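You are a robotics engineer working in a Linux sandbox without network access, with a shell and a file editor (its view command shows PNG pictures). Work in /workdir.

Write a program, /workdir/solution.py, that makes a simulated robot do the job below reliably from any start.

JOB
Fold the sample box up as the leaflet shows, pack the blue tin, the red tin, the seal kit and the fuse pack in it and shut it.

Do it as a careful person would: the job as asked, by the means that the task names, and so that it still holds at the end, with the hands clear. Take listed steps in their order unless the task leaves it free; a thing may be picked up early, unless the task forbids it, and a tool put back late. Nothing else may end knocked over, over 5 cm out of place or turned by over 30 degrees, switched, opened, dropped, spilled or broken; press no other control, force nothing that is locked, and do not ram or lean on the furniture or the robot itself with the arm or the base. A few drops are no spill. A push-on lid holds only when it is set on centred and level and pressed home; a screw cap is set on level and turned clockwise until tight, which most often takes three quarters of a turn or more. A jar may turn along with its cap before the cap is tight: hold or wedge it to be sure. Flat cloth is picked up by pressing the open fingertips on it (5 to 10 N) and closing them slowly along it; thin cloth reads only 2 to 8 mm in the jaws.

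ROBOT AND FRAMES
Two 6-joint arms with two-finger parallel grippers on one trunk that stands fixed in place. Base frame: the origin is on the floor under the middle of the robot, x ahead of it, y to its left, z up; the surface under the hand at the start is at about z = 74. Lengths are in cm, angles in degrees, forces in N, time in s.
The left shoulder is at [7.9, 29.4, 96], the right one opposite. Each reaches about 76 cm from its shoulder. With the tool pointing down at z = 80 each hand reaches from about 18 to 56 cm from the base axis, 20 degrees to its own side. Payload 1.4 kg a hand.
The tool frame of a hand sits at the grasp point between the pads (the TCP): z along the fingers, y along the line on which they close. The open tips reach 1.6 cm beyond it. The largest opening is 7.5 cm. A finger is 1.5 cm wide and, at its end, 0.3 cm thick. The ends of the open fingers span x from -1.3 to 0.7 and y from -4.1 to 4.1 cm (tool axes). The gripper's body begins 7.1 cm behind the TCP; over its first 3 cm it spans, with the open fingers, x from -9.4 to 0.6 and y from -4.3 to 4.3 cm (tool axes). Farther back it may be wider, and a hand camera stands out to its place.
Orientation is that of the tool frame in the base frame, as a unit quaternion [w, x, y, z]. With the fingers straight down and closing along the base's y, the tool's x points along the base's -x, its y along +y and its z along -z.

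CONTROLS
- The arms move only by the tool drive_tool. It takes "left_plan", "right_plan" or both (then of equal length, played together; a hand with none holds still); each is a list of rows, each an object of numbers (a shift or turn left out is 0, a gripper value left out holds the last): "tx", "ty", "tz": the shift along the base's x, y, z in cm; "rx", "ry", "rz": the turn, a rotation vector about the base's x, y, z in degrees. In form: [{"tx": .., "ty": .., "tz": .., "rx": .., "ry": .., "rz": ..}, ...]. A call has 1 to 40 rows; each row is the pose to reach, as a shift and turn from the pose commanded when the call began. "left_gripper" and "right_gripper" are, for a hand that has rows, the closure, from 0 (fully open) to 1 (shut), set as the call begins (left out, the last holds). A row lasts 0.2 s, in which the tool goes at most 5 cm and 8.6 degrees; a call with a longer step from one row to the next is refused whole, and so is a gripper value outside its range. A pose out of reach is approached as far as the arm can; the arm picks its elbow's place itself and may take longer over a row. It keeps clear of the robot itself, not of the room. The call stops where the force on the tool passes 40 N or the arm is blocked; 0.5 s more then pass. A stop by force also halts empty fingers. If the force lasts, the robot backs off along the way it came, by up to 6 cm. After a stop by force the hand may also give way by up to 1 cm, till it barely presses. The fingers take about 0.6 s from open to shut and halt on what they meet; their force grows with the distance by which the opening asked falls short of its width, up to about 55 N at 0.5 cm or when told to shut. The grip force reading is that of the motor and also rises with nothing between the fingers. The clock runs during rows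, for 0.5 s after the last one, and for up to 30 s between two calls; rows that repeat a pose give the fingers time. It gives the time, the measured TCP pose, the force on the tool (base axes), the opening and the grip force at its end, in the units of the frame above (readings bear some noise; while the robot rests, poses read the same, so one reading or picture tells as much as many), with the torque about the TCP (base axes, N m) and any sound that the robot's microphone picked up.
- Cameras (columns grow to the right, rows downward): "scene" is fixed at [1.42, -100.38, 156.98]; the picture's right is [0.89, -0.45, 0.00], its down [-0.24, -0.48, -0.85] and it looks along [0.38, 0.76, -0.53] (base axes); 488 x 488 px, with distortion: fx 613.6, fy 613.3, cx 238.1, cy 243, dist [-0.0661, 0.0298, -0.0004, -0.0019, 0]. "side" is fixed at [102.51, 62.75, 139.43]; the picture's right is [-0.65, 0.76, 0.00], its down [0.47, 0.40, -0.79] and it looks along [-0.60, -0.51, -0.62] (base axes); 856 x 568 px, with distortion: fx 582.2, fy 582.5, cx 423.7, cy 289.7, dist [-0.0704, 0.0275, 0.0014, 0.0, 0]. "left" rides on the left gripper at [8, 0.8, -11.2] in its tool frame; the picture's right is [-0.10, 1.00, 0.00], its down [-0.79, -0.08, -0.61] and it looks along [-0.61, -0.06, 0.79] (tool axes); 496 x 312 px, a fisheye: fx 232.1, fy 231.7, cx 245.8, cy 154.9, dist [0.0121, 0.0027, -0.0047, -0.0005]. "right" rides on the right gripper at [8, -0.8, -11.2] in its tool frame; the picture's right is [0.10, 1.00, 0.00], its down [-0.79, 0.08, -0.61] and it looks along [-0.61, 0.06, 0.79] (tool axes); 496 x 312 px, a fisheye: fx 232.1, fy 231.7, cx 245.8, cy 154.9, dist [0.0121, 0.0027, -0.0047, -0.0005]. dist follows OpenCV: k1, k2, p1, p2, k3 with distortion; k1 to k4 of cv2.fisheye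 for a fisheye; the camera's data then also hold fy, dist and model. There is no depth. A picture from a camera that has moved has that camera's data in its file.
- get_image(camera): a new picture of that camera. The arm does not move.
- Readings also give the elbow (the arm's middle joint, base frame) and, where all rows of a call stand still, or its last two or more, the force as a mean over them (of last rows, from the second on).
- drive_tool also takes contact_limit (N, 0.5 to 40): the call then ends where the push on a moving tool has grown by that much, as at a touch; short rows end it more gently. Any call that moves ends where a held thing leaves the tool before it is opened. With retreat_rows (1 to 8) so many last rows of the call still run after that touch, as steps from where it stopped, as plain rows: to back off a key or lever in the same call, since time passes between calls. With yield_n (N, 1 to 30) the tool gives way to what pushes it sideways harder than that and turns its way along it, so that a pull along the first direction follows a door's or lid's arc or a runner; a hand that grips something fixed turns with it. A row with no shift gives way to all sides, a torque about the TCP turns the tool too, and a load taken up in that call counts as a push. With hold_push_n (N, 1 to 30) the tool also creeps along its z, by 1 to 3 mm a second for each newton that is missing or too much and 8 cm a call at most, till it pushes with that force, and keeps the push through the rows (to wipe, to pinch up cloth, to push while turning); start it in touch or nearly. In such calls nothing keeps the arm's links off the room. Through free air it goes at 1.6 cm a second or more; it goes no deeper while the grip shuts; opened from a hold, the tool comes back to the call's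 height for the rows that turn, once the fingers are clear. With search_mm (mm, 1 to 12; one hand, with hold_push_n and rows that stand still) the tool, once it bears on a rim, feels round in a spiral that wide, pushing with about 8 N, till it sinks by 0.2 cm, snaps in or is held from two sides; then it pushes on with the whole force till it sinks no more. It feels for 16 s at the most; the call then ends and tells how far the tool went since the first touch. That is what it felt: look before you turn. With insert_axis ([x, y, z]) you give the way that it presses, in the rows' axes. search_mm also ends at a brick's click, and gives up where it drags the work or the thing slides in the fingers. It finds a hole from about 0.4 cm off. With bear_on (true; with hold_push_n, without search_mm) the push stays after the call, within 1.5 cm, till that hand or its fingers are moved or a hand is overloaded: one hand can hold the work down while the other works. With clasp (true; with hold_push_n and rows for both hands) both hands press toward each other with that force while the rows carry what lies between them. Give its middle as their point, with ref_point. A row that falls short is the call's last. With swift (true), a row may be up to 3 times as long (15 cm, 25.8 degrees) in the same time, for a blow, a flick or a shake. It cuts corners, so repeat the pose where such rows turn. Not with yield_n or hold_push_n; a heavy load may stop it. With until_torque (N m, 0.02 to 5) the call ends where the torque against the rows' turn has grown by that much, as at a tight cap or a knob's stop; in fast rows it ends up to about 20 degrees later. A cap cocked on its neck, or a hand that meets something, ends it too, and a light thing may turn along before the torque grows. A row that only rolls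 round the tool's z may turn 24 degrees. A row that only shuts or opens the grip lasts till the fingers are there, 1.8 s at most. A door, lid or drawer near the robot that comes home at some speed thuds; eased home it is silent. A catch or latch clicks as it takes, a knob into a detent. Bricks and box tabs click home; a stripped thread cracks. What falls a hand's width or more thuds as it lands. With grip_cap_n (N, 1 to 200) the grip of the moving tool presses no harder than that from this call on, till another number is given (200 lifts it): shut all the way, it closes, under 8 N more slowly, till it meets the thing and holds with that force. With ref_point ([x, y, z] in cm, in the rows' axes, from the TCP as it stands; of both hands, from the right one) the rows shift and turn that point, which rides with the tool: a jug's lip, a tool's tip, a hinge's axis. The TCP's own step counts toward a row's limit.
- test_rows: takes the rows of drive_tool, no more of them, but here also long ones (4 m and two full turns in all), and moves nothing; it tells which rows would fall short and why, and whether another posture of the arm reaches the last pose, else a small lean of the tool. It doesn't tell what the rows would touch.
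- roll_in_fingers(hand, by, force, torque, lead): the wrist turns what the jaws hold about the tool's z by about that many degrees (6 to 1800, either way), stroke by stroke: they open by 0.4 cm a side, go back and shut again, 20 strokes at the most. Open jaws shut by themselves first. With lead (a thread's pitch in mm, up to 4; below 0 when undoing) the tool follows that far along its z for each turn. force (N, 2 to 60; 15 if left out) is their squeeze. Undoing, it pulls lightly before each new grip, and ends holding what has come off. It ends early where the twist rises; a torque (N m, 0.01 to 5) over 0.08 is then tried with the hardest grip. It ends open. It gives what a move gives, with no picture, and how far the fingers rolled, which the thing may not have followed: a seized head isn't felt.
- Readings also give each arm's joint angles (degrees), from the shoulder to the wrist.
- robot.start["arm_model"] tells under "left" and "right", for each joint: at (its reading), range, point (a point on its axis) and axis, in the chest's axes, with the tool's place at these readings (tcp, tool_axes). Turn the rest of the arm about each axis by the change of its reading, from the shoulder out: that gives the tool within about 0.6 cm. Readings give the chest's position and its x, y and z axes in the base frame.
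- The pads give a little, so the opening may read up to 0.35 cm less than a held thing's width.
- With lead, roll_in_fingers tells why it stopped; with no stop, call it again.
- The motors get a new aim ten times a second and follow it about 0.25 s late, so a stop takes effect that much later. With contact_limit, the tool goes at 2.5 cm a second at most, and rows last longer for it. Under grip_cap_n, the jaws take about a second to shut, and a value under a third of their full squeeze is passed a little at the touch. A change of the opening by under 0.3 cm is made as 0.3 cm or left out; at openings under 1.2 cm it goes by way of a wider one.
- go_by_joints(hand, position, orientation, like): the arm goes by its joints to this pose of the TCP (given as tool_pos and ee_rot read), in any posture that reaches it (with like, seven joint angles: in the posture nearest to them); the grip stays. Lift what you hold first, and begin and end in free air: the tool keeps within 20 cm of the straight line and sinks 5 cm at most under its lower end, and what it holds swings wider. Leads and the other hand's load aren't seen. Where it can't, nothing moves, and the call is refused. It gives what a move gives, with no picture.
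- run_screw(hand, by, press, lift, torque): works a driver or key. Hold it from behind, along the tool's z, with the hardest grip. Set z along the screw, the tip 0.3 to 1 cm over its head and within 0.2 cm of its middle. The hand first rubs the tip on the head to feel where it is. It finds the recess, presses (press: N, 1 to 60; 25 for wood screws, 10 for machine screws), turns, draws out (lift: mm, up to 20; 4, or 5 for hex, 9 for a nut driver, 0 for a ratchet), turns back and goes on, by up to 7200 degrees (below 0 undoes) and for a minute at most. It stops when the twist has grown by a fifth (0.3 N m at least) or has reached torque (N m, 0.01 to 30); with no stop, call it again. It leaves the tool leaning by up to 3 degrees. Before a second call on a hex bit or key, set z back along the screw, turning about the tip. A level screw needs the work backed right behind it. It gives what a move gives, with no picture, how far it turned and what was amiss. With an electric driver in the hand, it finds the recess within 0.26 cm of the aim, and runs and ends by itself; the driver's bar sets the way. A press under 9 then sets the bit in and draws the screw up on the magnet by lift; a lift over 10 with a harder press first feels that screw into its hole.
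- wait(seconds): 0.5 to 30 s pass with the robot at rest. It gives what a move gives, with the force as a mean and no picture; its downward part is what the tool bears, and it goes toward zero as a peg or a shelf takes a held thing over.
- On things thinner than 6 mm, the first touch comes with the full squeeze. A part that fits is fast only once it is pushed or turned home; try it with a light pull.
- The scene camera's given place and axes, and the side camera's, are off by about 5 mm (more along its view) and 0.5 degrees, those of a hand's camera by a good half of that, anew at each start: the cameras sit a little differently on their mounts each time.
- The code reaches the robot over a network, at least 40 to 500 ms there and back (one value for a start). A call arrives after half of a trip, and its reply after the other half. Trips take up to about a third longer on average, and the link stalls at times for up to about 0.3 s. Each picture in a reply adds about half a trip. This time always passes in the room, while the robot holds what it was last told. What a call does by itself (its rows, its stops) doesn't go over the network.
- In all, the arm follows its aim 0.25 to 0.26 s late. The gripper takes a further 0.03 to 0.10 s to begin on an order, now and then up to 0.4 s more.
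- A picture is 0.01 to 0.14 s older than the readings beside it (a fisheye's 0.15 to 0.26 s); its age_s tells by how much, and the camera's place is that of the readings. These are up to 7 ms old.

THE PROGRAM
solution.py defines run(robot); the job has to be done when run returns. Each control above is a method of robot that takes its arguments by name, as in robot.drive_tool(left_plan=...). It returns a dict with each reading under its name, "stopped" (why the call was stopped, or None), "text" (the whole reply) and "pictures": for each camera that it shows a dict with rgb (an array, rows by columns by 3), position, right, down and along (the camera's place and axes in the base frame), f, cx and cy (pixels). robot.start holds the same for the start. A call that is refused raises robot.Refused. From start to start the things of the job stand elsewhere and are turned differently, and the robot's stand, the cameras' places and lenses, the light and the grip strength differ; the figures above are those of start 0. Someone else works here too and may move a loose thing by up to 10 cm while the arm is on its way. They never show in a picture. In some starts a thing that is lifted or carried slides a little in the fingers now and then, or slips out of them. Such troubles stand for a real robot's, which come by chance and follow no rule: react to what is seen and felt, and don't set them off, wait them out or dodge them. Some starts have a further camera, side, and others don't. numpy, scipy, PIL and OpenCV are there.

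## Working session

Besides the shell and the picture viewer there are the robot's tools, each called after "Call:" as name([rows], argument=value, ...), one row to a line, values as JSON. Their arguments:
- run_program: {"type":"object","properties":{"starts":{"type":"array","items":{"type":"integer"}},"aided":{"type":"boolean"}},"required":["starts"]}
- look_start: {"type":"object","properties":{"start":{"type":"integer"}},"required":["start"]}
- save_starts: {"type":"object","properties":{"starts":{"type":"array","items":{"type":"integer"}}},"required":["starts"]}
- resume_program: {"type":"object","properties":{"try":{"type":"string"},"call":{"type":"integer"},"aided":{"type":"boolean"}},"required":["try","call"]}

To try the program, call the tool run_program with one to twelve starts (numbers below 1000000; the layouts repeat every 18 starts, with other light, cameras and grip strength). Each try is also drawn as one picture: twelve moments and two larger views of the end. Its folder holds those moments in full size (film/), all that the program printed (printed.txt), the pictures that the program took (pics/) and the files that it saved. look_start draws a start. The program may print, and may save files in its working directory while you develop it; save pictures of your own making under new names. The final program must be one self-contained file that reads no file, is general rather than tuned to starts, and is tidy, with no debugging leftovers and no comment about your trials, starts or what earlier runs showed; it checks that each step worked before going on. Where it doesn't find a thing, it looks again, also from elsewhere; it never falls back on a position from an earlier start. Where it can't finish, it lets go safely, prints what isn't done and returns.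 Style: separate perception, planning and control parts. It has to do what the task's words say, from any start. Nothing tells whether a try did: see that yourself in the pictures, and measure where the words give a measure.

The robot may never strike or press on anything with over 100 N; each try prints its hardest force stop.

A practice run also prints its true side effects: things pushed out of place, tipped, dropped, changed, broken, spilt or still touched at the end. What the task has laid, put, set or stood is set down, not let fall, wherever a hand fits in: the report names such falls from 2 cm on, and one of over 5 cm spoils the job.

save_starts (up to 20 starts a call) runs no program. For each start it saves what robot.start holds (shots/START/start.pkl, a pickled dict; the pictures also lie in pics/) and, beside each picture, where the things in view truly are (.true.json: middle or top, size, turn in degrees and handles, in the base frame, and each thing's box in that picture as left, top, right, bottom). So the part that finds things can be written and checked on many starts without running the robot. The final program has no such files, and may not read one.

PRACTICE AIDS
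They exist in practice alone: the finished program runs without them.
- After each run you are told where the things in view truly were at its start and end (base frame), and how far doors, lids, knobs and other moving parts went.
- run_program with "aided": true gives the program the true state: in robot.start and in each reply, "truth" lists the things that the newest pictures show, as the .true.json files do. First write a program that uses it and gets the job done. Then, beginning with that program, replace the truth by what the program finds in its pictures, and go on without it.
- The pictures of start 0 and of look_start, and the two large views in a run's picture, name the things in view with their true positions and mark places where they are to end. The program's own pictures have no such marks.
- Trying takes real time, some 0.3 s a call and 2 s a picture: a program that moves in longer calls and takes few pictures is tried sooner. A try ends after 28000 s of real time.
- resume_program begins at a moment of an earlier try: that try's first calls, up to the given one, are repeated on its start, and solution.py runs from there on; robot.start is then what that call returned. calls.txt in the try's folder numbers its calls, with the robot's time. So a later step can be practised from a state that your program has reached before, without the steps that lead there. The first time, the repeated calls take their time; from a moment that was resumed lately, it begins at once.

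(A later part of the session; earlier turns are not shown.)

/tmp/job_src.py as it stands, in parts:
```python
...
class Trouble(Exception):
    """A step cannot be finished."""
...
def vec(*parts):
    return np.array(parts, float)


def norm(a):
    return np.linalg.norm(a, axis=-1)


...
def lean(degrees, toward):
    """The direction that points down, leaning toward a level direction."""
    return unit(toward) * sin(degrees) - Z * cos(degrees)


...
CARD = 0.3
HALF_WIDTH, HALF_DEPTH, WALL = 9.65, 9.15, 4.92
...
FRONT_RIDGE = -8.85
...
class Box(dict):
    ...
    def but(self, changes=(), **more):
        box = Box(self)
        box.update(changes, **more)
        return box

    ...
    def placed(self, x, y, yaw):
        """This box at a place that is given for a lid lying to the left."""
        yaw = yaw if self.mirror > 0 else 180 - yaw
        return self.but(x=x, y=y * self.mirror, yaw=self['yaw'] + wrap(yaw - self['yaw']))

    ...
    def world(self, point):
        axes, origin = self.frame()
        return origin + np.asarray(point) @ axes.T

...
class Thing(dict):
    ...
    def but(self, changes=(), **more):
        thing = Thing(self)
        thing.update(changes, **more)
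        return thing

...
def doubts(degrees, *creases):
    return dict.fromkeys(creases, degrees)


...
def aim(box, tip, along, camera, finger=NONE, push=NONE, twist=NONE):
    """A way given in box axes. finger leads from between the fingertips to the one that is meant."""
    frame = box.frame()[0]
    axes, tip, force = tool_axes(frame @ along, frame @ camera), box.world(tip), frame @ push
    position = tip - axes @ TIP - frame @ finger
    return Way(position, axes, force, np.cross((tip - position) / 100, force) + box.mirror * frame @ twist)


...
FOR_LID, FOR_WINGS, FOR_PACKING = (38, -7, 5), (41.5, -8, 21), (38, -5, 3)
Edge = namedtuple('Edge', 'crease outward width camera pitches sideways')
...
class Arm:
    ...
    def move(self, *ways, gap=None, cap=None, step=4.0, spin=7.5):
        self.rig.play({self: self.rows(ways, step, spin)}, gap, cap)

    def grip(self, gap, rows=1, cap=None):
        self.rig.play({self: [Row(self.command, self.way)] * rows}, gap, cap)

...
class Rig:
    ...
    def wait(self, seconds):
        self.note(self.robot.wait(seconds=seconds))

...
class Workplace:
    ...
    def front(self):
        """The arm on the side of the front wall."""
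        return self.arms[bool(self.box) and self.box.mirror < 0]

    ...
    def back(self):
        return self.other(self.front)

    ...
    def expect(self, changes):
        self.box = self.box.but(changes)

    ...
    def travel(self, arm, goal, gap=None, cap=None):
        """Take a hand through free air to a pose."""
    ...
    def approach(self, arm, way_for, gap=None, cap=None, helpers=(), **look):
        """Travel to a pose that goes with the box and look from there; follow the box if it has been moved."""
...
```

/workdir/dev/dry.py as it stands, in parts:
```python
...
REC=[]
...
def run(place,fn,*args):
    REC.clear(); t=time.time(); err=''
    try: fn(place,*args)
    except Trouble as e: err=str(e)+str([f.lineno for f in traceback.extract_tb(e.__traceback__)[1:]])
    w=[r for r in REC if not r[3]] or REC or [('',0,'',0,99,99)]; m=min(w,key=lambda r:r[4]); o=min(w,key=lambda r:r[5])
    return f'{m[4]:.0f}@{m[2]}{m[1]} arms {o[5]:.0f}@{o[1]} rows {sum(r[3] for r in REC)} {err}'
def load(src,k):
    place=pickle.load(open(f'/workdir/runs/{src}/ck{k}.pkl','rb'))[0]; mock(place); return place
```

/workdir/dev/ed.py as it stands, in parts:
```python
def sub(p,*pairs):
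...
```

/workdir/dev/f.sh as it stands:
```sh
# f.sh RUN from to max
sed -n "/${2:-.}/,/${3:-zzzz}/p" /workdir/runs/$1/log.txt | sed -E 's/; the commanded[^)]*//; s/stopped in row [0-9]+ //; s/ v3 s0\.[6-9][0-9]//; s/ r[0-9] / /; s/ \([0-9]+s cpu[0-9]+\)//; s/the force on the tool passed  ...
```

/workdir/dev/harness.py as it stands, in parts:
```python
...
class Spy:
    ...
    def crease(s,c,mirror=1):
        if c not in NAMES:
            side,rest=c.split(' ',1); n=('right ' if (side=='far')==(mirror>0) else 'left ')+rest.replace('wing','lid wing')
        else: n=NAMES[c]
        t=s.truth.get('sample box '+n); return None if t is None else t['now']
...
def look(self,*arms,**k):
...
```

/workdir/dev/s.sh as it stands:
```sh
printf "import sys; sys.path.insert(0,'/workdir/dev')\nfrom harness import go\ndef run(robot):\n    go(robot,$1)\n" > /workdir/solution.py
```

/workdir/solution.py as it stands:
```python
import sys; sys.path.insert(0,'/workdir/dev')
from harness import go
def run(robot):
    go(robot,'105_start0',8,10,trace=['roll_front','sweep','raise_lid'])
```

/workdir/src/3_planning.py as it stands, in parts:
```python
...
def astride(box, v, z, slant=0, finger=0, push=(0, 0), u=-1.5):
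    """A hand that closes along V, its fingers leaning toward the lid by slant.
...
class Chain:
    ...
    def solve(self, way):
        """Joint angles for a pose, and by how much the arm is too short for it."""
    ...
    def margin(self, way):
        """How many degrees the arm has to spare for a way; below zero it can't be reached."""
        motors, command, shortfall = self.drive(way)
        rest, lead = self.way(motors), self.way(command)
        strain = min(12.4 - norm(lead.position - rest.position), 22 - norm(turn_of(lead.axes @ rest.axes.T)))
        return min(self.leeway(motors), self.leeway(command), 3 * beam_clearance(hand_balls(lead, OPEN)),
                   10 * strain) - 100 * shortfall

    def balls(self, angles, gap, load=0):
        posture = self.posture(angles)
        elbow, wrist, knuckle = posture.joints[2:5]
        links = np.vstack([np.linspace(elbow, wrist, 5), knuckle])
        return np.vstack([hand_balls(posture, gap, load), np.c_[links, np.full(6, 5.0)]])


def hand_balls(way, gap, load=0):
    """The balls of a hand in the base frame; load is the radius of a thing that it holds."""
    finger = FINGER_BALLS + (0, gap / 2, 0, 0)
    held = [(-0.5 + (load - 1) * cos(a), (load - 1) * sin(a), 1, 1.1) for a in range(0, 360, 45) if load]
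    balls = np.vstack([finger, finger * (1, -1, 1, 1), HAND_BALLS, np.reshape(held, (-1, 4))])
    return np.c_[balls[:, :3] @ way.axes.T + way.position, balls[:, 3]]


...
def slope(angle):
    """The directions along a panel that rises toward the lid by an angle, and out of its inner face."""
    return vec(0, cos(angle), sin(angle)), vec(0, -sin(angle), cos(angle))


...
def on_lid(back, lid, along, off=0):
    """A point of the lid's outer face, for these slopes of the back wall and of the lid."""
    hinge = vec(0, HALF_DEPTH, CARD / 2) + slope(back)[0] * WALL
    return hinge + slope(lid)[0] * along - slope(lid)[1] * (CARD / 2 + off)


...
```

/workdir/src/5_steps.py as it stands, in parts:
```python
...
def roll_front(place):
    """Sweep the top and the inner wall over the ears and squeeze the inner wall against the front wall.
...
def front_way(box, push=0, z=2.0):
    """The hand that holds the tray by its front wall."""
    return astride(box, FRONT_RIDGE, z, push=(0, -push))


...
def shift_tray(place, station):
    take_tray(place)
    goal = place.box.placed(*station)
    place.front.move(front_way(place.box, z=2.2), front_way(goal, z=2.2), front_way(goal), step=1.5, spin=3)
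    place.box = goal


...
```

```bash
cd /workdir; sh dev/f.sh 108_start0 "ck10" zzz 40 160; ls runs | tail -20; ls runs/108_start0 runs/108_start0/film; sh dev/f.sh 099_start8 "ck10" "ck12" 30 160
```

```text
== ck10 n438 t622 lock the tabs (34.2,-2.7,-1) f90 t80 i99 fs 89 ffe 90 fbe 80 ns 89 nfe 90 nbe 83
 450 r [-1.7 -9.3 2.2] d[0.2 -0.2 0.2] F[-4 -1 0] g0.86 lid -1
 451 l [0.4 33.4 -2.4] d[0.7 0.7 -0.7] F[-3 -3 1] g7.49 lid 7 flap 1
 452 r [-1.9 -9 2.2] d[-0 -1.4 0.2] F[5 7 -15] g0.87 lid 14 flap 2
 454 l [-0.4 3.5 25.4] d[-0 0.1 0 ] F[9 -6 3] g7.50 back 2 lid 73 flap 3
 455 l [-0.4 3.5 25.4] d[-0 0.1 0.1] F[2 -2 1] g7.50 back 3 lid 73 flap 3
 456 l [-0.3 29.8 24.5] d[-0.1 0.1 -0.2] F[4 1 4] g7.50 back 3 lid 73 flap 1
 look 459 e(0.6,0.2,1) at(38.4,-8.3,5) back 5/3 lid 23/73
FAIL 10 raise the lid n 459 Trouble('the back wall does not stay up') (38.4,-8.3,5) f90 t81 i100 back 3 lid 73 flap 1 fs 89 ffe 90 fbe 80 ns 89 nfe 90 nbe 83
['raise_lid:1809']
094_start6
094_start8
095_start0
095_start8
096_start8
097_start0
098_start0
099_start0
099_start12
099_start4
099_start8
100_start4
101_start4
102_start0
103_start0
104_start0
105_start0
106_start0
107_start0
108_start0
runs/108_start0:
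calls.txt
ck10.pkl
ck8.pkl
ck9.pkl
film
film.png
job_src.py
log.txt
looks
pics
printed.txt
solution.py

runs/108_start0/film:
00_574s.png
01_574s.png
02_574s.png
03_606s.png
04_606s.png
05_639s.png
06_639s.png
07_658s.png
08_658s.png
09_658s.png
10_658s.png
11_659s.png
== ck10 n519 t984 lock the tabs (35.1,-4.4,-7) f90 t79 i100 fs 89 ffe 90 fbe 83 ns 89 nfe 90 nbe 84
 look 540 e(-0.0,0.1,1) at(37.5,-8.6,7) back 2/0 lid 4/12
PRINT 540 raise the lid: the back wall does not stay up (37.5,-8.6,7) f90 t78 i103 lid 12 flap 7 fs 89 ffe 90 fbe 83 ns 89 nfe 90 nbe 84
 right r [-1.4 -9 2.3] d[-0.2 -1.8 0.3] F[0 6 -13] g0.89 x 38
 look 549 e(-0.1,0.7,1) at(37.5,-8.6,7) back 2/0 lid 3/6
 look 568 e(0.0,0.3,0) at(37.6,-7.1,6) back 34/-0 lid 11/33
== ck11 n568 t1080 raise the lid (37.6,-7.1,6) f90 t77 i103 lid 33 flap 2 fs 89 ffe 90 fbe 84 ns 89 nfe 90 nbe 84
 look 578 e(0.1,0.3,1) at(41.2,-7.5,22) back 34/-0 fw -2/0
 583 l [7.2 21.6 13.5] d[-0.2 0.5 -0.4] F[-2 -3 -3] g0.20 lid 23 flap -18 fw 159
 look 593 e(-0.3,0.2,0) at(41.0,-7.7,21) back 28/-0 fw 93/92
== ck12 n593 t1130 bend the far wing (41.0,-7.7,21) f90 t76 i104 lid 10 flap -6 fs 89 ffe 90 fbe 84 fw 92 ns 89 nfe 90 nbe 84
```

View /workdir/runs/108_start0/film.png

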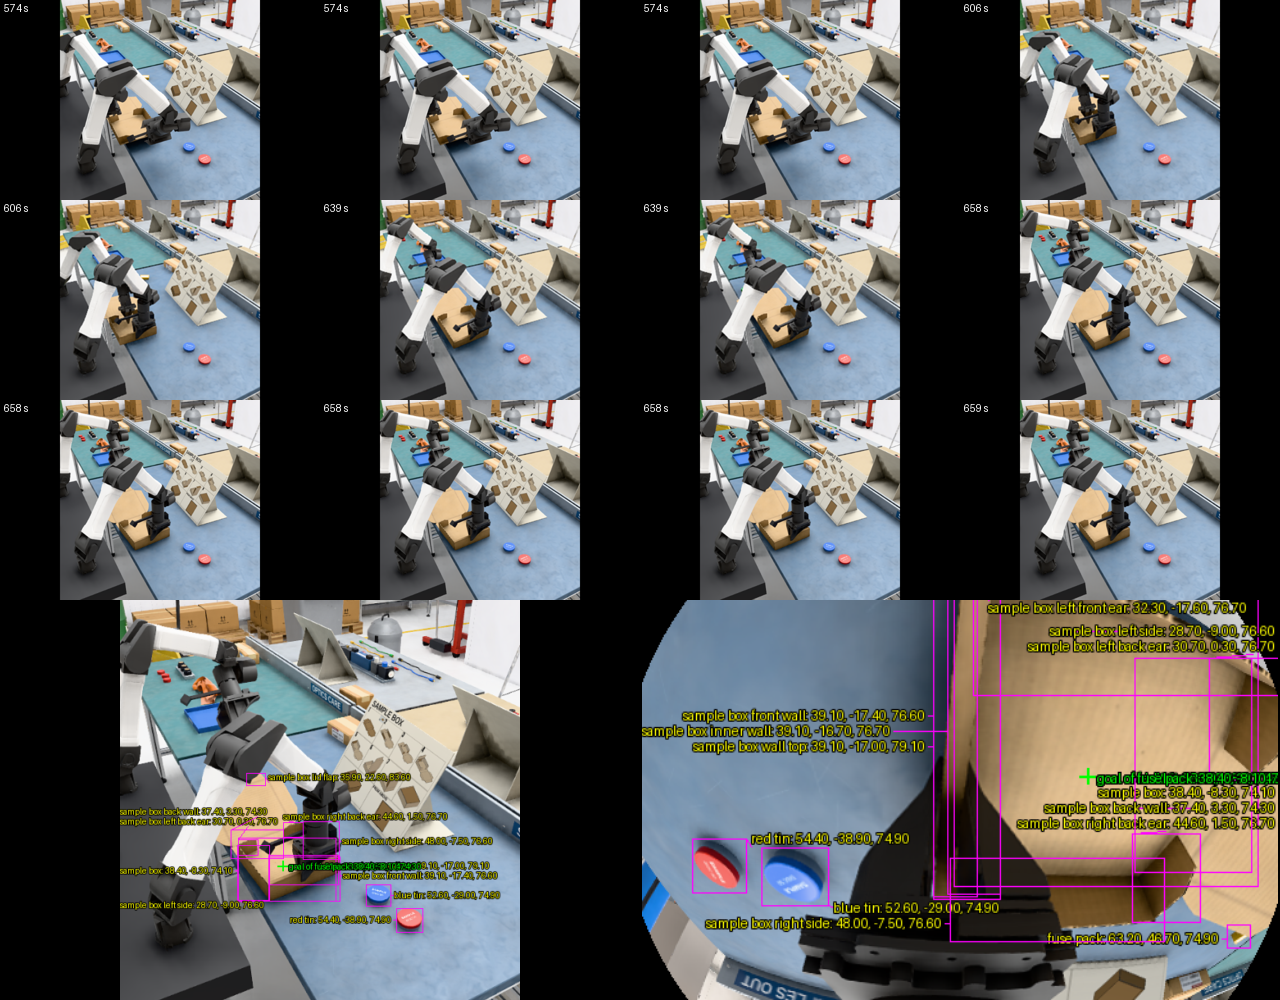

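```bash
cd /workdir; cat dev/dry.py; cat dev/ed.py; ls dev
```

```text
import sys,time; sys.path.insert(0,'/workdir/dev')
import harness
from harness import *
REC=[]
def mock(place):
    def play(plans,gap=None,cap=None):
        rig=place.rig; rig.reply=dict(rig.reply); st=traceback.extract_stack()
        f=[x for x in st if x.filename=='job_src.py' and x.name not in('move','grip','play','both','travel','approach')][-1]; tr=any(x.name=='travel' for x in st)
        for arm,rows in plans.items():
            other=[a for a in place.arms if a is not arm][0].balls()
            g=arm.gap if gap is None else gap
            for r in rows:
                b=arm.chain.balls(arm.chain.solve(r.command)[0],g)
                REC.append((f.name,f.lineno,arm.hand[0],tr,arm.chain.margin(r.way),(norm(b[:,None,:3]-other[:,:3])-b[:,3:]-other[:,3]).min()))
            arm.command,arm.way=rows[-1]; w=arm.chain.way(arm.chain.drive(arm.way)[0]); q=Rotation.from_matrix(w.axes).as_quat()
            rig.reply[arm.hand+'_tool_pos']=list(w.position); rig.reply[arm.hand+'_ee_rot']=[q[3],*q[:3]]
            if gap is not None: rig.reply[arm.hand+'_finger_gap']=gap if gap>0 else {'roll_front':.9,'take_tray':.9,'click_home':.9}.get(f.name,.21)
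        if f.name=='click_home' and gap==0: rig.clicks=2
    place.rig.play=play; place.rig.wait=lambda s:0; place.look=lambda *a,**k:0
    for a in place.arms: a.allows=lambda r:True
def run(place,fn,*args):
    REC.clear(); t=time.time(); err=''
    try: fn(place,*args)
    except Trouble as e: err=str(e)+str([f.lineno for f in traceback.extract_tb(e.__traceback__)[1:]])
    w=[r for r in REC if not r[3]] or REC or [('',0,'',0,99,99)]; m=min(w,key=lambda r:r[4]); o=min(w,key=lambda r:r[5])
    return f'{m[4]:.0f}@{m[2]}{m[1]} arms {o[5]:.0f}@{o[1]} rows {sum(r[3] for r in REC)} {err}'
def load(src,k):
    place=pickle.load(open(f'/workdir/runs/{src}/ck{k}.pkl','rb'))[0]; mock(place); return place
def sub(p,*pairs):
    p='/workdir/src/'+{1:'1_model',2:'2_perception',3:'3_planning',4:'4_control',5:'5_steps'}[p]+'.py'
    s=open(p).read()
    for a,b in zip(pairs[::2],pairs[1::2]):
        if isinstance(a,tuple):
            i=s.index(a[0]); j=s.index(a[1],i) if a[1] else len(s); s=s[:i]+b+s[j:]
        else:
            assert a in s,a
            s=s.replace(a,b)
    open(p,'w').write(s)
    import glob
    compile(''.join(open(q).read() for q in sorted(glob.glob('/workdir/src/*.py'))),'x','exec')
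__pycache__
c.sh
cal1.py
cal2.py
cal3.py
cal_all.pkl
cam.py
ctl.py
dry.py
ed.py
f.sh
geo.py
grip.py
harness.py
job_src.py
joints.txt
kfit.py
kin.py
l.sh
l2.sh
lid.py
lk.py
log.txt
model.py
mont.py
ov.py
rig.py
s.sh
scan1.py
steps.py
t.py
t1.py
t2.py
t3.py
tips.py
top.py
v.py
```

```bash
cd /workdir; cat > /tmp/e.py <<'E'
import sys; sys.path.insert(0,'/workdir/dev')
from ed import sub
sub(1,"its tilt about the foot of the front wall and the angle of each crease.","its tilt about the foot of the front or the back wall, and the angle of each crease.",
"(level - axes) @ (-V * (HALF_DEPTH + CARD / 2))","(level - axes) @ V * -np.sign(self['tilt']) * (HALF_DEPTH + CARD / 2)")
sub(3,""",
         'inner': Edge((-2.6, -14.4), -V, 5.15, -U, (9, 9), 4)}""","}")
E
python3 /tmp/e.py; cat > /tmp/d.py <<'E'
import sys; sys.path.insert(0,'/workdir/dev')
from dry import *
p=load('108_start0',10)
for st_ in ((35.6,-4,-5),(38,-7,5),(38,-7,-5),(36,-8,-10),(38,-11,0),(40,-10,10)):
  box=p.box.placed(*st_); out=[]
  for sl in (-45,-55):
    pin=astride(box,11.6,CARD,sl,0,(0,-20),u=0); pb=p.back.chain.balls(p.back.chain.solve(pin)[0],0)
    o=[]
    for th in (0,30,45,60,75):
        w=front_way(box.but(tilt=-th)); b=p.front.chain.balls(p.front.chain.solve(w)[0],1)
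        o.append('%d/%.0f'%(p.front.chain.margin(w),(norm(b[:,None,:3]-pb[:,:3])-b[:,3:]-pb[:,3]).min()))
    out.append(('%.0f'%p.back.chain.margin(pin),o))
  print(st_,out)
E
python3 /tmp/d.py
```

```text
(35.6, -4, -5) [('33', ['24/15', '2/8', '-230/4', '-900/1', '-1507/-2']), ('33', ['24/17', '2/10', '-230/6', '-900/3', '-1507/-0'])]
(38, -7, 5) [('25', ['36/15', '9/9', '-43/4', '-643/1', '-1199/-3']), ('25', ['36/17', '9/10', '-43/7', '-643/3', '-1199/-2'])]
(38, -7, -5) [('38', ['31/15', '4/9', '-173/4', '-820/1', '-1409/-3']), ('34', ['31/17', '4/10', '-173/6', '-820/3', '-1409/-1'])]
(36, -8, -10) [('39', ['23/15', '6/9', '-32/2', '-687/0', '-1294/-4']), ('34', ['23/17', '6/10', '-32/5', '-687/2', '-1294/-2'])]
(38, -11, 0) [('28', ['34/15', '13/9', '-16/4', '-435/-1', '-993/-4']), ('26', ['34/17', '13/10', '-16/7', '-435/2', '-993/-2'])]
(40, -10, 10) [('22', ['45/15', '15/9', '-13/4', '-421/-0', '-941/-4']), ('17', ['45/17', '15/10', '-13/7', '-421/3', '-941/-2'])]
```

```bash
cd /workdir; cat > /tmp/d.py <<'E'
import sys; sys.path.insert(0,'/workdir/dev')
from dry import *
p=load('108_start0',10)
def side(box,v,rel,z=2.6,u=-HALF_WIDTH): return aim(box,vec(u,v,z),lean(rel,V),-V)
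def dist(b,pb): return (norm(b[:,None,:3]-pb[:,:3])-b[:,3:]-pb[:,3]).min()
for st_ in ((35.6,-4,-5),(38,-7,5),(38,-11,0),(40,-10,10)):
  box=p.box.placed(*st_)
  for v,rel in ((-3,40),(-1,50),(1,55)):
    pin=astride(box,11.6,CARD,-55,0,(0,-20),u=0); pb=p.back.chain.balls(p.back.chain.solve(pin)[0],0)
    o=[]
    for th in (0,30,60,75,85):
        bx=box.but(tilt=-th,back=th)
        w=side(bx,v,rel); b=p.front.chain.balls(p.front.chain.solve(w)[0],0.3)
        o.append('%d/%.0f'%(p.front.chain.margin(w),dist(b,pb)))
    w=side(box,v,rel); b=hand_balls(w,4); fw=box.world([(u,-8.6,4.9) for u in np.arange(-9.6,9,.5)])
    print(st_,v,rel,o,'front wall %.1f table %.1f'%(dist(b,np.c_[fw,np.full(len(fw),.5)]),(b[2:9,2]-b[2:9,3]).min()-74), 'cam %.1f'%((b[18:,2]-b[18:,3]).min()-74))
E
python3 /tmp/d.py
```

```text
(35.6, -4, -5) -3 40 ['5/17', '7/12', '-5/-0', '-600/-2', '-1049/-0'] front wall 1.9 table 4.3 cam 5.8
(35.6, -4, -5) -1 50 ['5/16', '7/12', '10/1', '-331/-2', '-794/-1'] front wall 2.8 table 4.0 cam 3.4
(35.6, -4, -5) 1 55 ['6/14', '8/11', '10/1', '-184/-2', '-642/-1'] front wall 1.1 table 3.9 cam 2.1
(38, -7, 5) -3 40 ['16/17', '13/12', '9/1', '-91/-4', '-510/-3'] front wall 1.9 table 4.3 cam 5.8
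(38, -7, 5) -1 50 ['16/16', '13/12', '10/3', '-4/-2', '-266/-4'] front wall 2.8 table 4.0 cam 3.4
(38, -7, 5) 1 55 ['15/14', '13/11', '10/4', '5/-1', '-120/-4'] front wall 1.1 table 3.9 cam 2.1
(38, -11, 0) -3 40 ['15/17', '15/12', '12/1', '-16/-5', '-330/-6'] front wall 1.9 table 4.3 cam 5.8
(38, -11, 0) -1 50 ['15/16', '15/12', '14/3', '1/-2', '-85/-6'] front wall 2.8 table 4.0 cam 3.4
(38, -11, 0) 1 55 ['14/14', '15/11', '14/4', '10/-2', '-10/-6'] front wall 1.1 table 3.9 cam 2.1
(40, -10, 10) -3 40 ['23/17', '18/12', '13/3', '-6/-3', '-102/-6'] front wall 1.9 table 4.3 cam 5.8
(40, -10, 10) -1 50 ['23/16', '18/12', '13/5', '7/-1', '-10/-5'] front wall 2.8 table 4.0 cam 3.4
(40, -10, 10) 1 55 ['23/14', '18/11', '13/5', '10/-1', '0/-4'] front wall 1.1 table 3.9 cam 2.1
```

```bash
cd /workdir; cat > /tmp/d.py <<'E'
import sys; sys.path.insert(0,'/workdir/dev')
from dry import *
p=load('108_start0',10)
def dist(b,pb): return (norm(b[:,None,:3]-pb[:,:3])-b[:,3:]-pb[:,3]).min()
for st_ in ((35.6,-4,-5),(38,-7,5),(38,-11,0)):
  box=p.box.placed(*st_)
  for u,pitch in ((-1.5,0),(-1.5,15),(-1.5,25),(-4,20)):
    pin=astride(box,11.6,CARD,-55,0,(0,-20),u=0); pb=p.back.chain.balls(p.back.chain.solve(pin)[0],0)
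    o=[]
    for th in (0,30,45,52,60):
        bx=box.but(tilt=-th,back=th)
        w=aim(bx,vec(u,FRONT_RIDGE,2),lean(pitch,U),-U); a=p.front.chain.solve(w); b=p.front.chain.balls(a[0],0.9)
        o.append('%d/%.0f'%(p.front.chain.margin(w),dist(b,pb)))
        if th==52: k=a
    print(st_,u,pitch,o,k)
print(p.front.chain.limits)
E
python3 /tmp/d.py
```

```text
(35.6, -4, -5) -1.5 0 ['24/17', '2/10', '-230/6', '-548/5', '-900/3'] (array([ 49.1,  80. ,  13.8, 132.3, 117.5,  66. ]), np.float64(5.055464680173731))
(35.6, -4, -5) -1.5 15 ['15/17', '16/10', '-21/3', '-294/2', '-677/-0'] (array([ 54. ,  78.6,  13.8, 128.8, 127.9,  66.3]), np.float64(2.552531899646308))
(35.6, -4, -5) -1.5 25 ['9/17', '11/10', '-8/4', '-87/1', '-487/-1'] (array([ 57.2,  78. ,  13.8, 126.1, 135. ,  66.1]), np.float64(0.5046064351985642))
(35.6, -4, -5) -4 20 ['4/17', '6/11', '-12/4', '-94/0', '-488/-2'] (array([ 58.2,  78.2,  13.8, 129.3, 129.7,  68.8]), np.float64(0.5491846851894486))
(38, -7, 5) -1.5 0 ['36/17', '9/10', '-43/7', '-325/5', '-643/3'] (array([ 47.4,  79. ,  13.8, 128. , 125.6,  56. ]), np.float64(2.867795544541668))
(38, -7, 5) -1.5 15 ['27/17', '24/10', '-1/6', '-21/2', '-313/0'] (array([ 51.8,  67.2,  33.9, 111.4, 135.2,  53.3]), 0)
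(38, -7, 5) -1.5 25 ['22/17', '19/10', '12/5', '-4/2', '-43/-1'] (array([ 54.7,  54.5,  57.6,  93.8, 141.7,  50.1]), 0)
(38, -7, 5) -4 20 ['16/17', '14/11', '6/5', '-10/2', '-52/-2'] (array([ 55.7,  55.3,  56.7,  99.6, 137.2,  55. ]), 0)
(38, -11, 0) -1.5 0 ['34/17', '13/10', '-16/7', '-117/4', '-435/2'] (array([ 42.9,  78.6,  13.8, 128.7, 125.2,  56.5]), np.float64(0.784417604890816))
(38, -11, 0) -1.5 15 ['24/17', '24/10', '2/6', '-13/3', '-115/-1'] (array([ 47.6,  58.1,  51.6, 103.4, 134.8,  54.2]), 0)
(38, -11, 0) -1.5 25 ['19/17', '19/10', '15/6', '0/2', '-22/-1'] (array([ 50.6,  49.1,  67.8,  90.2, 141.2,  51.5]), 0)
(38, -11, 0) -4 20 ['14/17', '13/11', '9/6', '-6/2', '-26/-1'] (array([ 51.7,  49.7,  67.1,  95.7, 136.7,  56.2]), 0)
[[-148.  173.]
 [ -88.  118.]
 [   2.  175.]
 [ -88.   88.]
 [   2.  178.]
 [-118.  118.]]
```

```bash
cd /workdir; cat > /tmp/e.py <<'E'
import sys; sys.path.insert(0,'/workdir/dev')
from ed import sub
sub(5,("def front_way(","def take_tray"),'''def front_way(box, push=0, z=2.0, pitch=0):
    """The hand that holds the tray by its front wall."""
    return aim(box, vec(-1.5, FRONT_RIDGE, z), lean(pitch, U), -U, push=-Z * push)


''',
("def lid_lookout(","def crease_over"),'''def pinch_again(place, pitch):
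    """Take a new hold of the front wall, with the fingers leaning along it."""
    place.front.grip(2.2)
    place.front.move(front_way(place.box, pitch=pitch))
    place.front.grip(0, rows=3, cap=50)


def break_back(place):
    """Pin the back wall and swing the tray up about its crease, so that this crease gives and not that of the lid."""
    arm, holder = place.back, place.front

    def pin(z, press=0):
        return astride(place.box, 11.6, z, -55, push=(0, -press), u=0)

    def swing(*angles):
        holder.move(*[front_way(place.box.but(tilt=-angle), pitch=25) for angle in angles], step=2, spin=4)

    place.travel(arm, pin(9), 0, 15)
    place.look(holder, arm)
    arm.move(pin(2), pin(CARD, 20), step=2)
    pinch_again(place, 25)
    swing(15, 30, 40, 47)
    place.rig.wait(2)
    swing(35, 22)
    arm.move(pin(2), pin(13))
    swing(10, 0)
    pinch_again(place, 0)
    place.expect({'back': 16})


def raise_lid(place):
    """Get the fingers under the end of the lid, and swing the lid and the back wall up."""
    arm, holder = place.back, place.front

    def under(v, z, push=(0, 0)):
        return astride(place.box, v, z, -60, push=push, u=0)

    def pushing(back, lid, along, push):
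        return under(*on_lid(back, lid, along, 0.3)[1:], slope(lid)[1][1:] * push)

    shift_tray(place, FOR_LID)
    if place.box['back'] < 10:
        break_back(place)
    place.travel(arm, under(41, 8), 0, 15)
    place.look(holder, arm, creases=doubts(10, 'back', 'lid'))
    holder.move(front_way(place.box.but(tilt=10)), spin=3)
    arm.move(under(39, 3.5), under(31, 3.5), step=2)
    holder.move(front_way(place.box, 12), spin=3)
    arm.move(pushing(25, 25, 18.5, 1), pushing(45, 47, 17.5, 1), pushing(58, 64, 16, 1.5), pushing(66, 75, 12, 2),
             pushing(74, 86, 8.5, 3), pushing(86, 102, 7, 4), pushing(95, 118, 7, 4), step=1.5)
    place.rig.wait(4)
    arm.move(pushing(80, 95, 8, 2), pushing(66, 75, 12, 1), pushing(52, 60, 17, 1), pushing(35, 42, 19, 0), pushing(35, 42, 27, 0), step=2.5)
    place.expect({'back': 38, 'lid': 8})
    place.look(arm, holder, creases=doubts(12, 'back', 'lid'))
    if place.box['back'] < 22:
        raise Trouble('the back wall does not stay up')


''')
E
python3 /tmp/e.py; cat > /tmp/d.py <<'E'
import sys; sys.path.insert(0,'/workdir/dev')
from dry import *
for src in ('108_start0','101_start4','099_start8'):
    p=load(src,10); print(run(p,raise_lid))
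    seen={}
    for r in REC:
        if not r[3]: k=(r[1],r[2]); seen[k]=(min(seen.get(k,(99,99))[0],r[4]),min(seen.get(k,(99,99))[1],r[5]))
    print({k:(round(a),round(b)) for k,(a,b) in seen.items()})
E
python3 /tmp/d.py; grep -n "lid_lookout" src/*.py
```

```text
6@l1832 arms 1@1768 rows 43 
{(1768, 'r'): (21, 1), (1769, 'r'): (21, 3), (1777, 'r'): (21, 3), (1800, 'l'): (25, 14), (1783, 'r'): (22, 13), (1784, 'r'): (22, 13), (1785, 'r'): (22, 13), (1796, 'r'): (8, 5), (1805, 'l'): (28, 8), (1826, 'r'): (37, 43), (1827, 'l'): (14, 36), (1828, 'r'): (36, 33), (1829, 'l'): (26, 7), (1832, 'l'): (6, 9)}
5@r1832 arms 2@1768 rows 43 
{(1768, 'l'): (22, 2), (1769, 'l'): (23, 3), (1777, 'l'): (23, 3), (1800, 'r'): (24, 14), (1783, 'l'): (22, 13), (1784, 'l'): (22, 13), (1785, 'l'): (22, 13), (1796, 'l'): (7, 4), (1805, 'r'): (27, 8), (1826, 'l'): (37, 43), (1827, 'r'): (14, 36), (1828, 'l'): (36, 33), (1829, 'r'): (27, 7), (1832, 'r'): (5, 9)}
4@l1832 arms 2@1768 rows 43 
{(1768, 'r'): (22, 2), (1769, 'r'): (22, 3), (1777, 'r'): (22, 3), (1800, 'l'): (24, 14), (1783, 'r'): (21, 13), (1784, 'r'): (21, 13), (1785, 'r'): (21, 13), (1796, 'r'): (6, 5), (1805, 'l'): (27, 8), (1826, 'r'): (36, 43), (1827, 'l'): (13, 36), (1828, 'r'): (35, 33), (1829, 'l'): (26, 7), (1832, 'l'): (4, 9)}
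```

```bash
cd /workdir; cat > /tmp/e.py <<'E'
import sys; sys.path.insert(0,'/workdir/dev')
from ed import sub
sub(5,"""    shift_tray(place, FOR_LID)
    if place.box['back'] < 10:""","""    place.travel(arm, astride(place.box.placed(*FOR_LID), 28, 15, -45, u=0), 0, 15)
    shift_tray(place, FOR_LID)
    if place.box['back'] < 10:""","pushing(35, 42, 19, 0), pushing(35, 42, 27, 0)","pushing(35, 42, 19, 0), pushing(28, 30, 25, 0)")
E
python3 /tmp/e.py; python3 /tmp/d.py | head -2; sh dev/s.sh "'108_start0',10,19,retry=2,trace=['raise_lid','swing','break_back']"
```

```text
8@r1796 arms 5@1796 rows 61 
{(1768, 'r'): (21, 25), (1769, 'r'): (21, 25), (1777, 'r'): (21, 25), (1800, 'l'): (25, 14), (1783, 'r'): (22, 13), (1784, 'r'): (22, 13), (1785, 'r'): (22, 13), (1796, 'r'): (8, 5), (1805, 'l'): (28, 8), (1827, 'r'): (37, 43), (1828, 'l'): (14, 36), (1829, 'r'): (36, 33), (1830, 'l'): (26, 7), (1833, 'l'): (13, 9)}
```

Call:
resume_program(try="108_start0", call=438, aided=true)

```text
start 0: the program ran to its end; ended at 1068 s after 261 calls; force stops 0; side effects: none; picture: runs/109_start0/film.png
truly, at the start (base frame, cm): sample box middle [46.0, 0.4, 74.1], turned 6.0 degrees; blue tin middle [54.4, -24.9, 74.9], turned -44.0 degrees; sample box inside top [46.0, 0.5, 74.3], turned 6.0 degrees; red tin middle [54.4, -38.9, 74.9], turned 2.0 degrees; seal kit middle [34.7, 40.5, 74.9], turned 44.0 degrees; fuse pack middle [63.2, 46.7, 74.9], turned -28.0 degrees; sample box left front ear middle [35.1, -12.5, 74.1], turned to -0.0 degrees (shut 90.0, open 0.0); sample box left lid wing middle [32.7, 22.2, 74.1], turned to 0.0 degrees (shut 90.0, open 0.0); sample box left side middle [34.0, -0.8, 74.1], turned to 0.0 degrees (shut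 90.0, open 0.0); sample box left back ear middle [32.8, 10.7, 74.1], turned to 0.0 degrees (shut 90.0, open 0.0); sample box lid middle [43.8, 23.0, 74.1], turned to 0.0 degrees (shut 90.0, open 0.0); sample box back wall middle [44.9, 11.9, 74.1], turned to -0.0 degrees (shut 90.0, open 0.0); sample box front wall middle [47.2, -11.2, 74.1], turned to -0.0 degrees (shut 90.0, open 0.0); sample box wall top middle [47.4, -14.0, 74.1], turned to -0.0 degrees (shut 90.0, open 0.0); sample box lid flap middle [42.7, 33.6, 74.1], turned to 0.0 degrees (shut 90.0, open 0.0); sample box inner wall middle [47.7, -16.7, 74.1], turned to 0.0 degrees (shut 90.0, open 0.0)
truly, at the end (base frame, cm): sample box middle [38.8, -5.0, 74.1], turned 3.0 degrees; blue tin middle [43.4, -8.2, 75.2], turned -29.0 degrees; sample box inside top [38.8, -4.8, 74.3], turned 3.0 degrees; red tin middle [34.9, -9.1, 75.2], turned -161.0 degrees; seal kit middle [43.1, -0.1, 75.2], turned -87.0 degrees; fuse pack middle [34.4, -0.4, 75.2], turned -87.0 degrees; sample box wall top middle [39.2, -13.8, 79.1], turned to 79.1 degrees (shut 90.0, open 0.0); sample box front wall middle [39.3, -14.2, 76.6], turned to 89.5 degrees (shut 90.0, open 0.0); sample box inner wall middle [39.2, -13.4, 76.8], turned to 100.0 degrees (shut 90.0, open 0.0); sample box lid flap middle [39.2, -13.0, 76.4], turned to 85.0 degrees (shut 90.0, open 0.0); sample box left side middle [29.1, -5.5, 76.6], turned to 89.7 degrees (shut 90.0, open 0.0); sample box left lid wing middle [29.5, -5.0, 76.8], turned to 87.9 degrees (shut 90.0, open 0.0); sample box lid middle [38.8, -4.3, 78.7], turned to 94.6 degrees (shut 90.0, open 0.0); sample box left back ear middle [31.5, 3.5, 76.6], turned to 89.4 degrees (shut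 90.0, open 0.0); sample box back wall middle [38.3, 4.3, 76.6], turned to 87.5 degrees (shut 90.0, open 0.0); sample box right side middle [48.4, -4.5, 76.6], turned to 89.7 degrees (shut 90.0, open 0.0)
truly, parts that move: sample box left front ear turns from 90 (shut) to 0 (open) degrees: -0 at the start, -0 to 113.8 on the way, 89.6 at the end; sample box left lid wing turns from 90 (shut) to 0 (open) degrees: 0 at the start, 0 to 152.1 on the way, 87.9 at the end; sample box left side turns from 90 (shut) to 0 (open) degrees: 0 at the start, 0 to 91.6 on the way, 89.7 at the end; sample box left back ear turns from 90 (shut) to 0 (open) degrees: 0 at the start, 0 to 90.9 on the way, 89.4 at the end; sample box lid turns from 90 (shut) to 0 (open) degrees: 0 at the start, -1.4 to 94.7 on the way, 94.6 at the end; sample box back wall turns from 90 (shut) to 0 (open) degrees: -0 at the start, -0 to 90.6 on the way, 87.5 at the end; sample box front wall turns from 90 (shut) to 0 (open) degrees: -0 at the start, -0 to 92.9 on the way, 89.5 at the end; sample box wall top turns from 90 (shut) to 0 (open) degrees: -0 at the start, -0 to 97.9 on the way, 79.1 at the end
```

```bash
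cd /workdir; sh dev/f.sh 109_start0 . zzz 70 150
```

```text
 450 l [-0.3 11.8 0.6] d[-0.2 0.7 0.3] F[5 -7 -28] g0.00 
 454 r [-1.9 1.9 9.1] d[-0.1 -0.4 0.1] F[4 5 -3] g0.86 back 46
 455 r [-1.9 2 9.1] d[-0.1 -0.4 0.1] F[2 2 -2] g0.86 back 46
 456 r [-1.9 -5.4 7.6] d[-0 -0.1 -0.1] F[-5 -3 2] g0.86 back 22
 457 l [-0.2 13.4 4.5] d[-0.1 0.1 -0.4] F[0 0 2] g0.06 back 22
 458 r [-1.9 -9.2 2.2] d[-0.1 -0.3 0.2] F[-3 -2 1] g0.86 back 16 lid -1
 look 467 e(0.3,0.4,1) at(38.1,-6.7,6) back 16/15 lid -3/-1
 468 r [-1.8 -9.3 2.2] d[0.2 -0.2 0.1] F[1 -1 -1] g0.86 back 15 lid -1
 469 l [0.1 31 -3.2] d[0 0.2 -0.4] F[-3 -3 3] g0.06 back 15 lid -1
 470 r [-1.9 -9.2 2.1] d[0.1 -0.1 0.1] F[1 2 -14] g0.86 back 15 lid -1
 472 l [-0.4 6.1 11 ] d[0 0.3 -0.4] F[3 -5 -4] g0.05 back 90 lid 25 flap 1
 473 l [-0.4 6.1 11 ] d[-0 0.3 -0.4] F[2 -4 -1] g0.05 back 90 lid 25 flap 1
 474 l [0.1 35.2 14.4] d[-0 -0.1 -0.2] F[3 3 -1] g0.06 back 90 lid 10 flap 1
 look 477 e(0.5,0.3,1) at(38.3,-7.0,6) back 36/90 lid 14/10
== ck11 n477 t686 raise the lid (38.3,-7.0,6) f90 t80 i101 back 90 lid 10 flap 1 fs 89 ffe 90 fbe 90 ns 89 nfe 90 nbe 84
 look 488 e(0.7,0.7,1) at(41.9,-7.6,22) back 35/90 fw 1/0
 493 l [6.1 20.5 13.8] d[-0.3 0.5 -0.4] F[-2 -1 -3] g0.22 back 90 lid 14 flap -20 fw 157
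 look 503 e(0.5,0.5,0) at(42.0,-8.2,21) back 31/90 fw 90/90
== ck12 n503 t729 bend the far wing (42.0,-8.2,21) f90 t79 i101 back 90 lid 7 flap -8 fs 89 ffe 90 fbe 84 fw 90 ns 89 nfe 90 nbe 84
 look 513 e(0.4,0.5,1) at(41.7,-7.3,22) back 31/36 nw 8/0
 518 l [-6.9 21.8 12.5] d[0.6 0.3 0 ] F[1 0 -5] g0.29 back 36 lid 10 flap -24 fw 90 nw 152
 look 528 e(0.4,0.6,1) at(42.1,-7.5,22) back 29/34 nw 86/87
== ck13 n528 t774 bend the near wing (42.1,-7.5,22) f90 t79 i101 back 34 lid 7 flap -10 fs 89 ffe 90 fbe 83 fw 90 ns 89 nfe 90 nbe 83 nw 87
 look 536 e(0.5,0.5,0) at(38.9,-4.8,3) back 28/34 flap -13/-10
 540 l [0.7 26.9 12.4] d[0.1 0.3 -0 ] F[3 -1 -1] g0.21 back 34 lid 9 flap 101 fw 90 nw 87
 look 547 e(0.5,0.4,0) at(38.9,-4.8,3) back 25/34 flap 49/56
== ck14 n554 t814 bend the flap (38.8,-4.9,3) f90 t79 i100 back 28 lid 8 flap 56 fs 89 ffe 90 fbe 82 fw 90 ns 89 nfe 90 nbe 83 nw 87
 close True blue tin [52 -29.6] e[0.6 0.6] 0
 close False blue tin [55.4 -33.7] e[0.7 0.9] 0
 close True blue tin [55 -34.1] e[1.1 1.3] 0
 pick blue tin ('right', 255, 0, 5.42)
 set blue tin [42.9 -8.7] e[0.5 0.5] 0
 close True blue tin [43 -8.5] e[0.4 0.3] 0
== ck15 n582 t862 pack the blue tin (38.8,-4.9,3) f90 t79 i100 back 28 lid 8 flap 56 fs 89 ffe 90 fbe 82 fw 90 ns 89 nfe 90 nbe 83 nw 87
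 close True red tin [53.7 -39.8] e[0.7 0.9] 0
 pick red tin ('right', 75, 0, 5.43)
 set red tin [34.5 -9.1] e[0.4 -0 ] 0
 close True red tin [34.6 -9.1] e[0.3 0 ] 0
== ck16 n602 t895 pack the red tin (38.8,-4.9,3) f90 t79 i100 back 28 lid 8 flap 56 fs 89 ffe 90 fbe 82 fw 90 ns 89 nfe 90 nbe 83 nw 87
 close True seal kit [34.2 44.1] e[0 0.2] 0
 pick seal kit ('left', 230, 0, 4.51)
 set seal kit [42.5 -0.9] e[0.6 0.9] 2
 close True seal kit [42.7 -0.8] e[0.4 0.8] 1
== ck17 n622 t931 pack the seal kit (38.8,-4.9,3) f90 t79 i100 back 28 lid 8 flap 56 fs 89 ffe 90 fbe 82 fw 90 ns 89 nfe 90 nbe 83 nw 87
 pick fuse pack None
 close True fuse pack [62.7 46.5] e[0.5 0.2] 0
 pick fuse pack ('left', 152, 40, 3.93)
 set fuse pack [50 46] e[1 0.1] -0
 close True fuse pack [50.9 45.8] e[0.1 0.3] -1
 pick fuse pack ('left', 156, 0, 3.93)
 set fuse pack [33.6 -0.7] e[0.8 0.3] 2
 close True fuse pack [34 -1] e[0.4 0.6] 2
== ck18 n654 t991 pack the fuse pack (38.8,-4.9,3) f90 t79 i100 back 28 lid 8 flap 56 fs 89 ffe 90 fbe 82 fw 90 ns 89 nfe 90 nbe 83 nw 87
 look 659 e(0.7,0.4,1) at(38.8,-4.9,3) back 27/28 lid 9/8
 look 671 e(0.5,0.2,0) at(38.8,-4.9,3) back 36/28 lid 34/31
== ck19 n671 t1017 crease the lid (38.8,-4.9,3) f90 t79 i100 back 28 lid 31 flap 56 fs 89 ffe 90 fbe 84 fw 90 ns 89 nfe 90 nbe 83 nw 87
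 look 695 e(0.5,0.6,1) at(38.8,-5.0,3) back 87/88 lid 102/95
== ck20 n699 t1068 shut the lid (38.8,-5.0,3) f90 t79 i100 back 88 lid 95 flap 85 fs 90 ffe 90 fbe 89 fw 90 ns 90 nfe 90 nbe 89 nw 88
```

View /workdir/runs/109_start0/film.png

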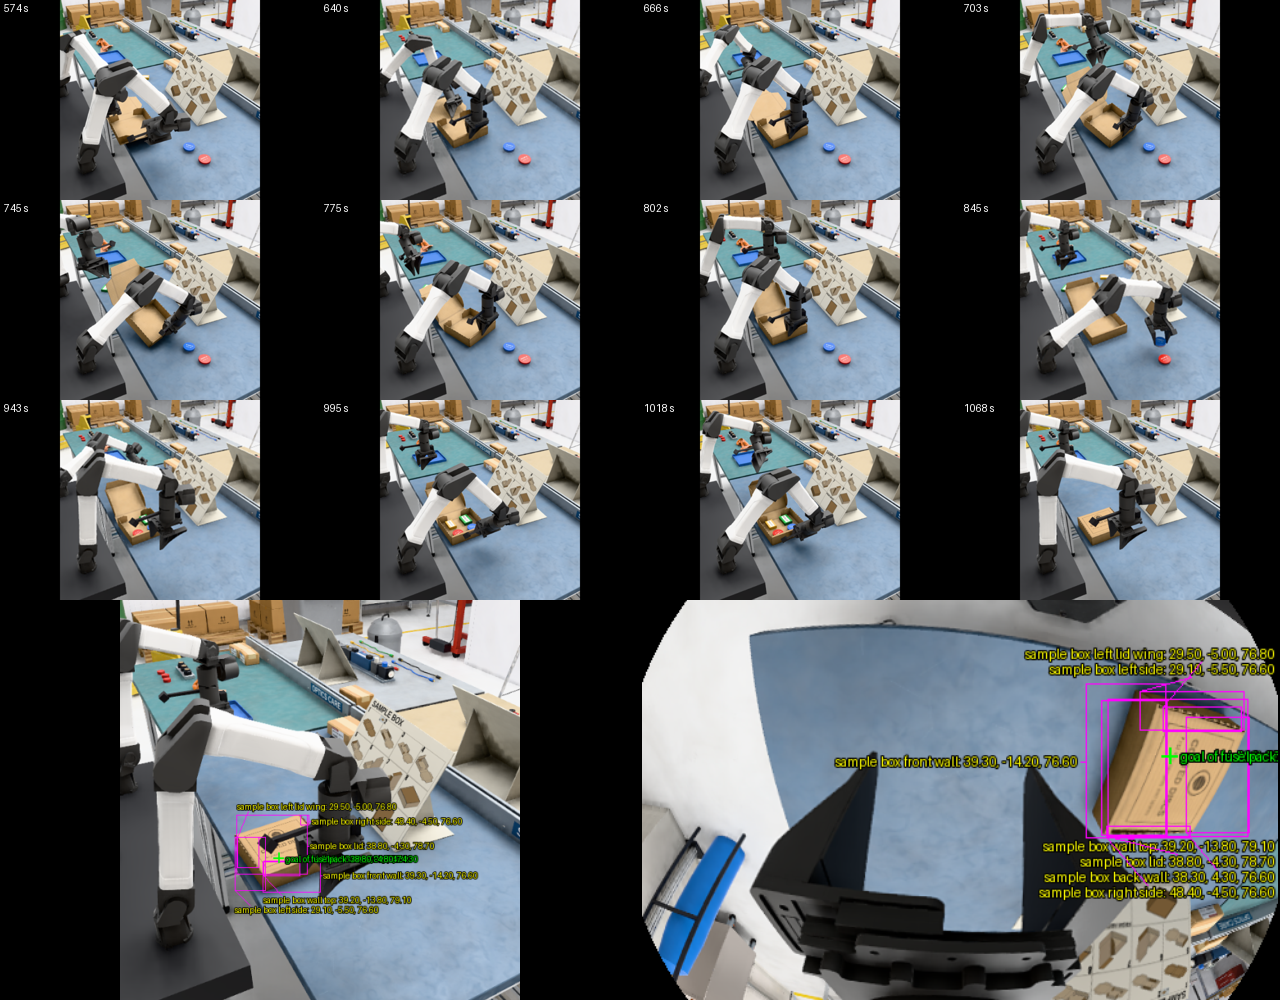

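```bash
cd /workdir; cat > /tmp/e.py <<'E'
import sys; sys.path.insert(0,'/workdir/dev')
from ed import sub
sub(5,"""    if arm.gap > 2:
        place.approach(arm, lambda box: front_way(box, z=10), 3)""","""    if place.box['front'] < 80 or place.box['top'] + place.box['inner'] < 155:
        roll_front(place)
    elif arm.gap > 2:
        place.approach(arm, lambda box: front_way(box, z=10), 3)""",
"Step('lock the tabs', click_home),","Step('lock the tabs', click_home, [], FRONT),",
"""    place.front.move(front_way(place.box, z=2.2), front_way(goal, z=2.2), front_way(goal), step=1.5, spin=3)
    place.box = goal
""","""    place.front.move(front_way(place.box, z=2.2), front_way(goal, z=2.2), front_way(goal), step=1.5, spin=3)
    place.box = goal
    if place.front.gap < 0.5:
        raise Trouble('the tray has slipped out of the fingers')
""")
E
python3 /tmp/e.py; sh dev/s.sh "retry=3,trace=['roll_front','sweep','click_home']"
```

```text
(no output)
```

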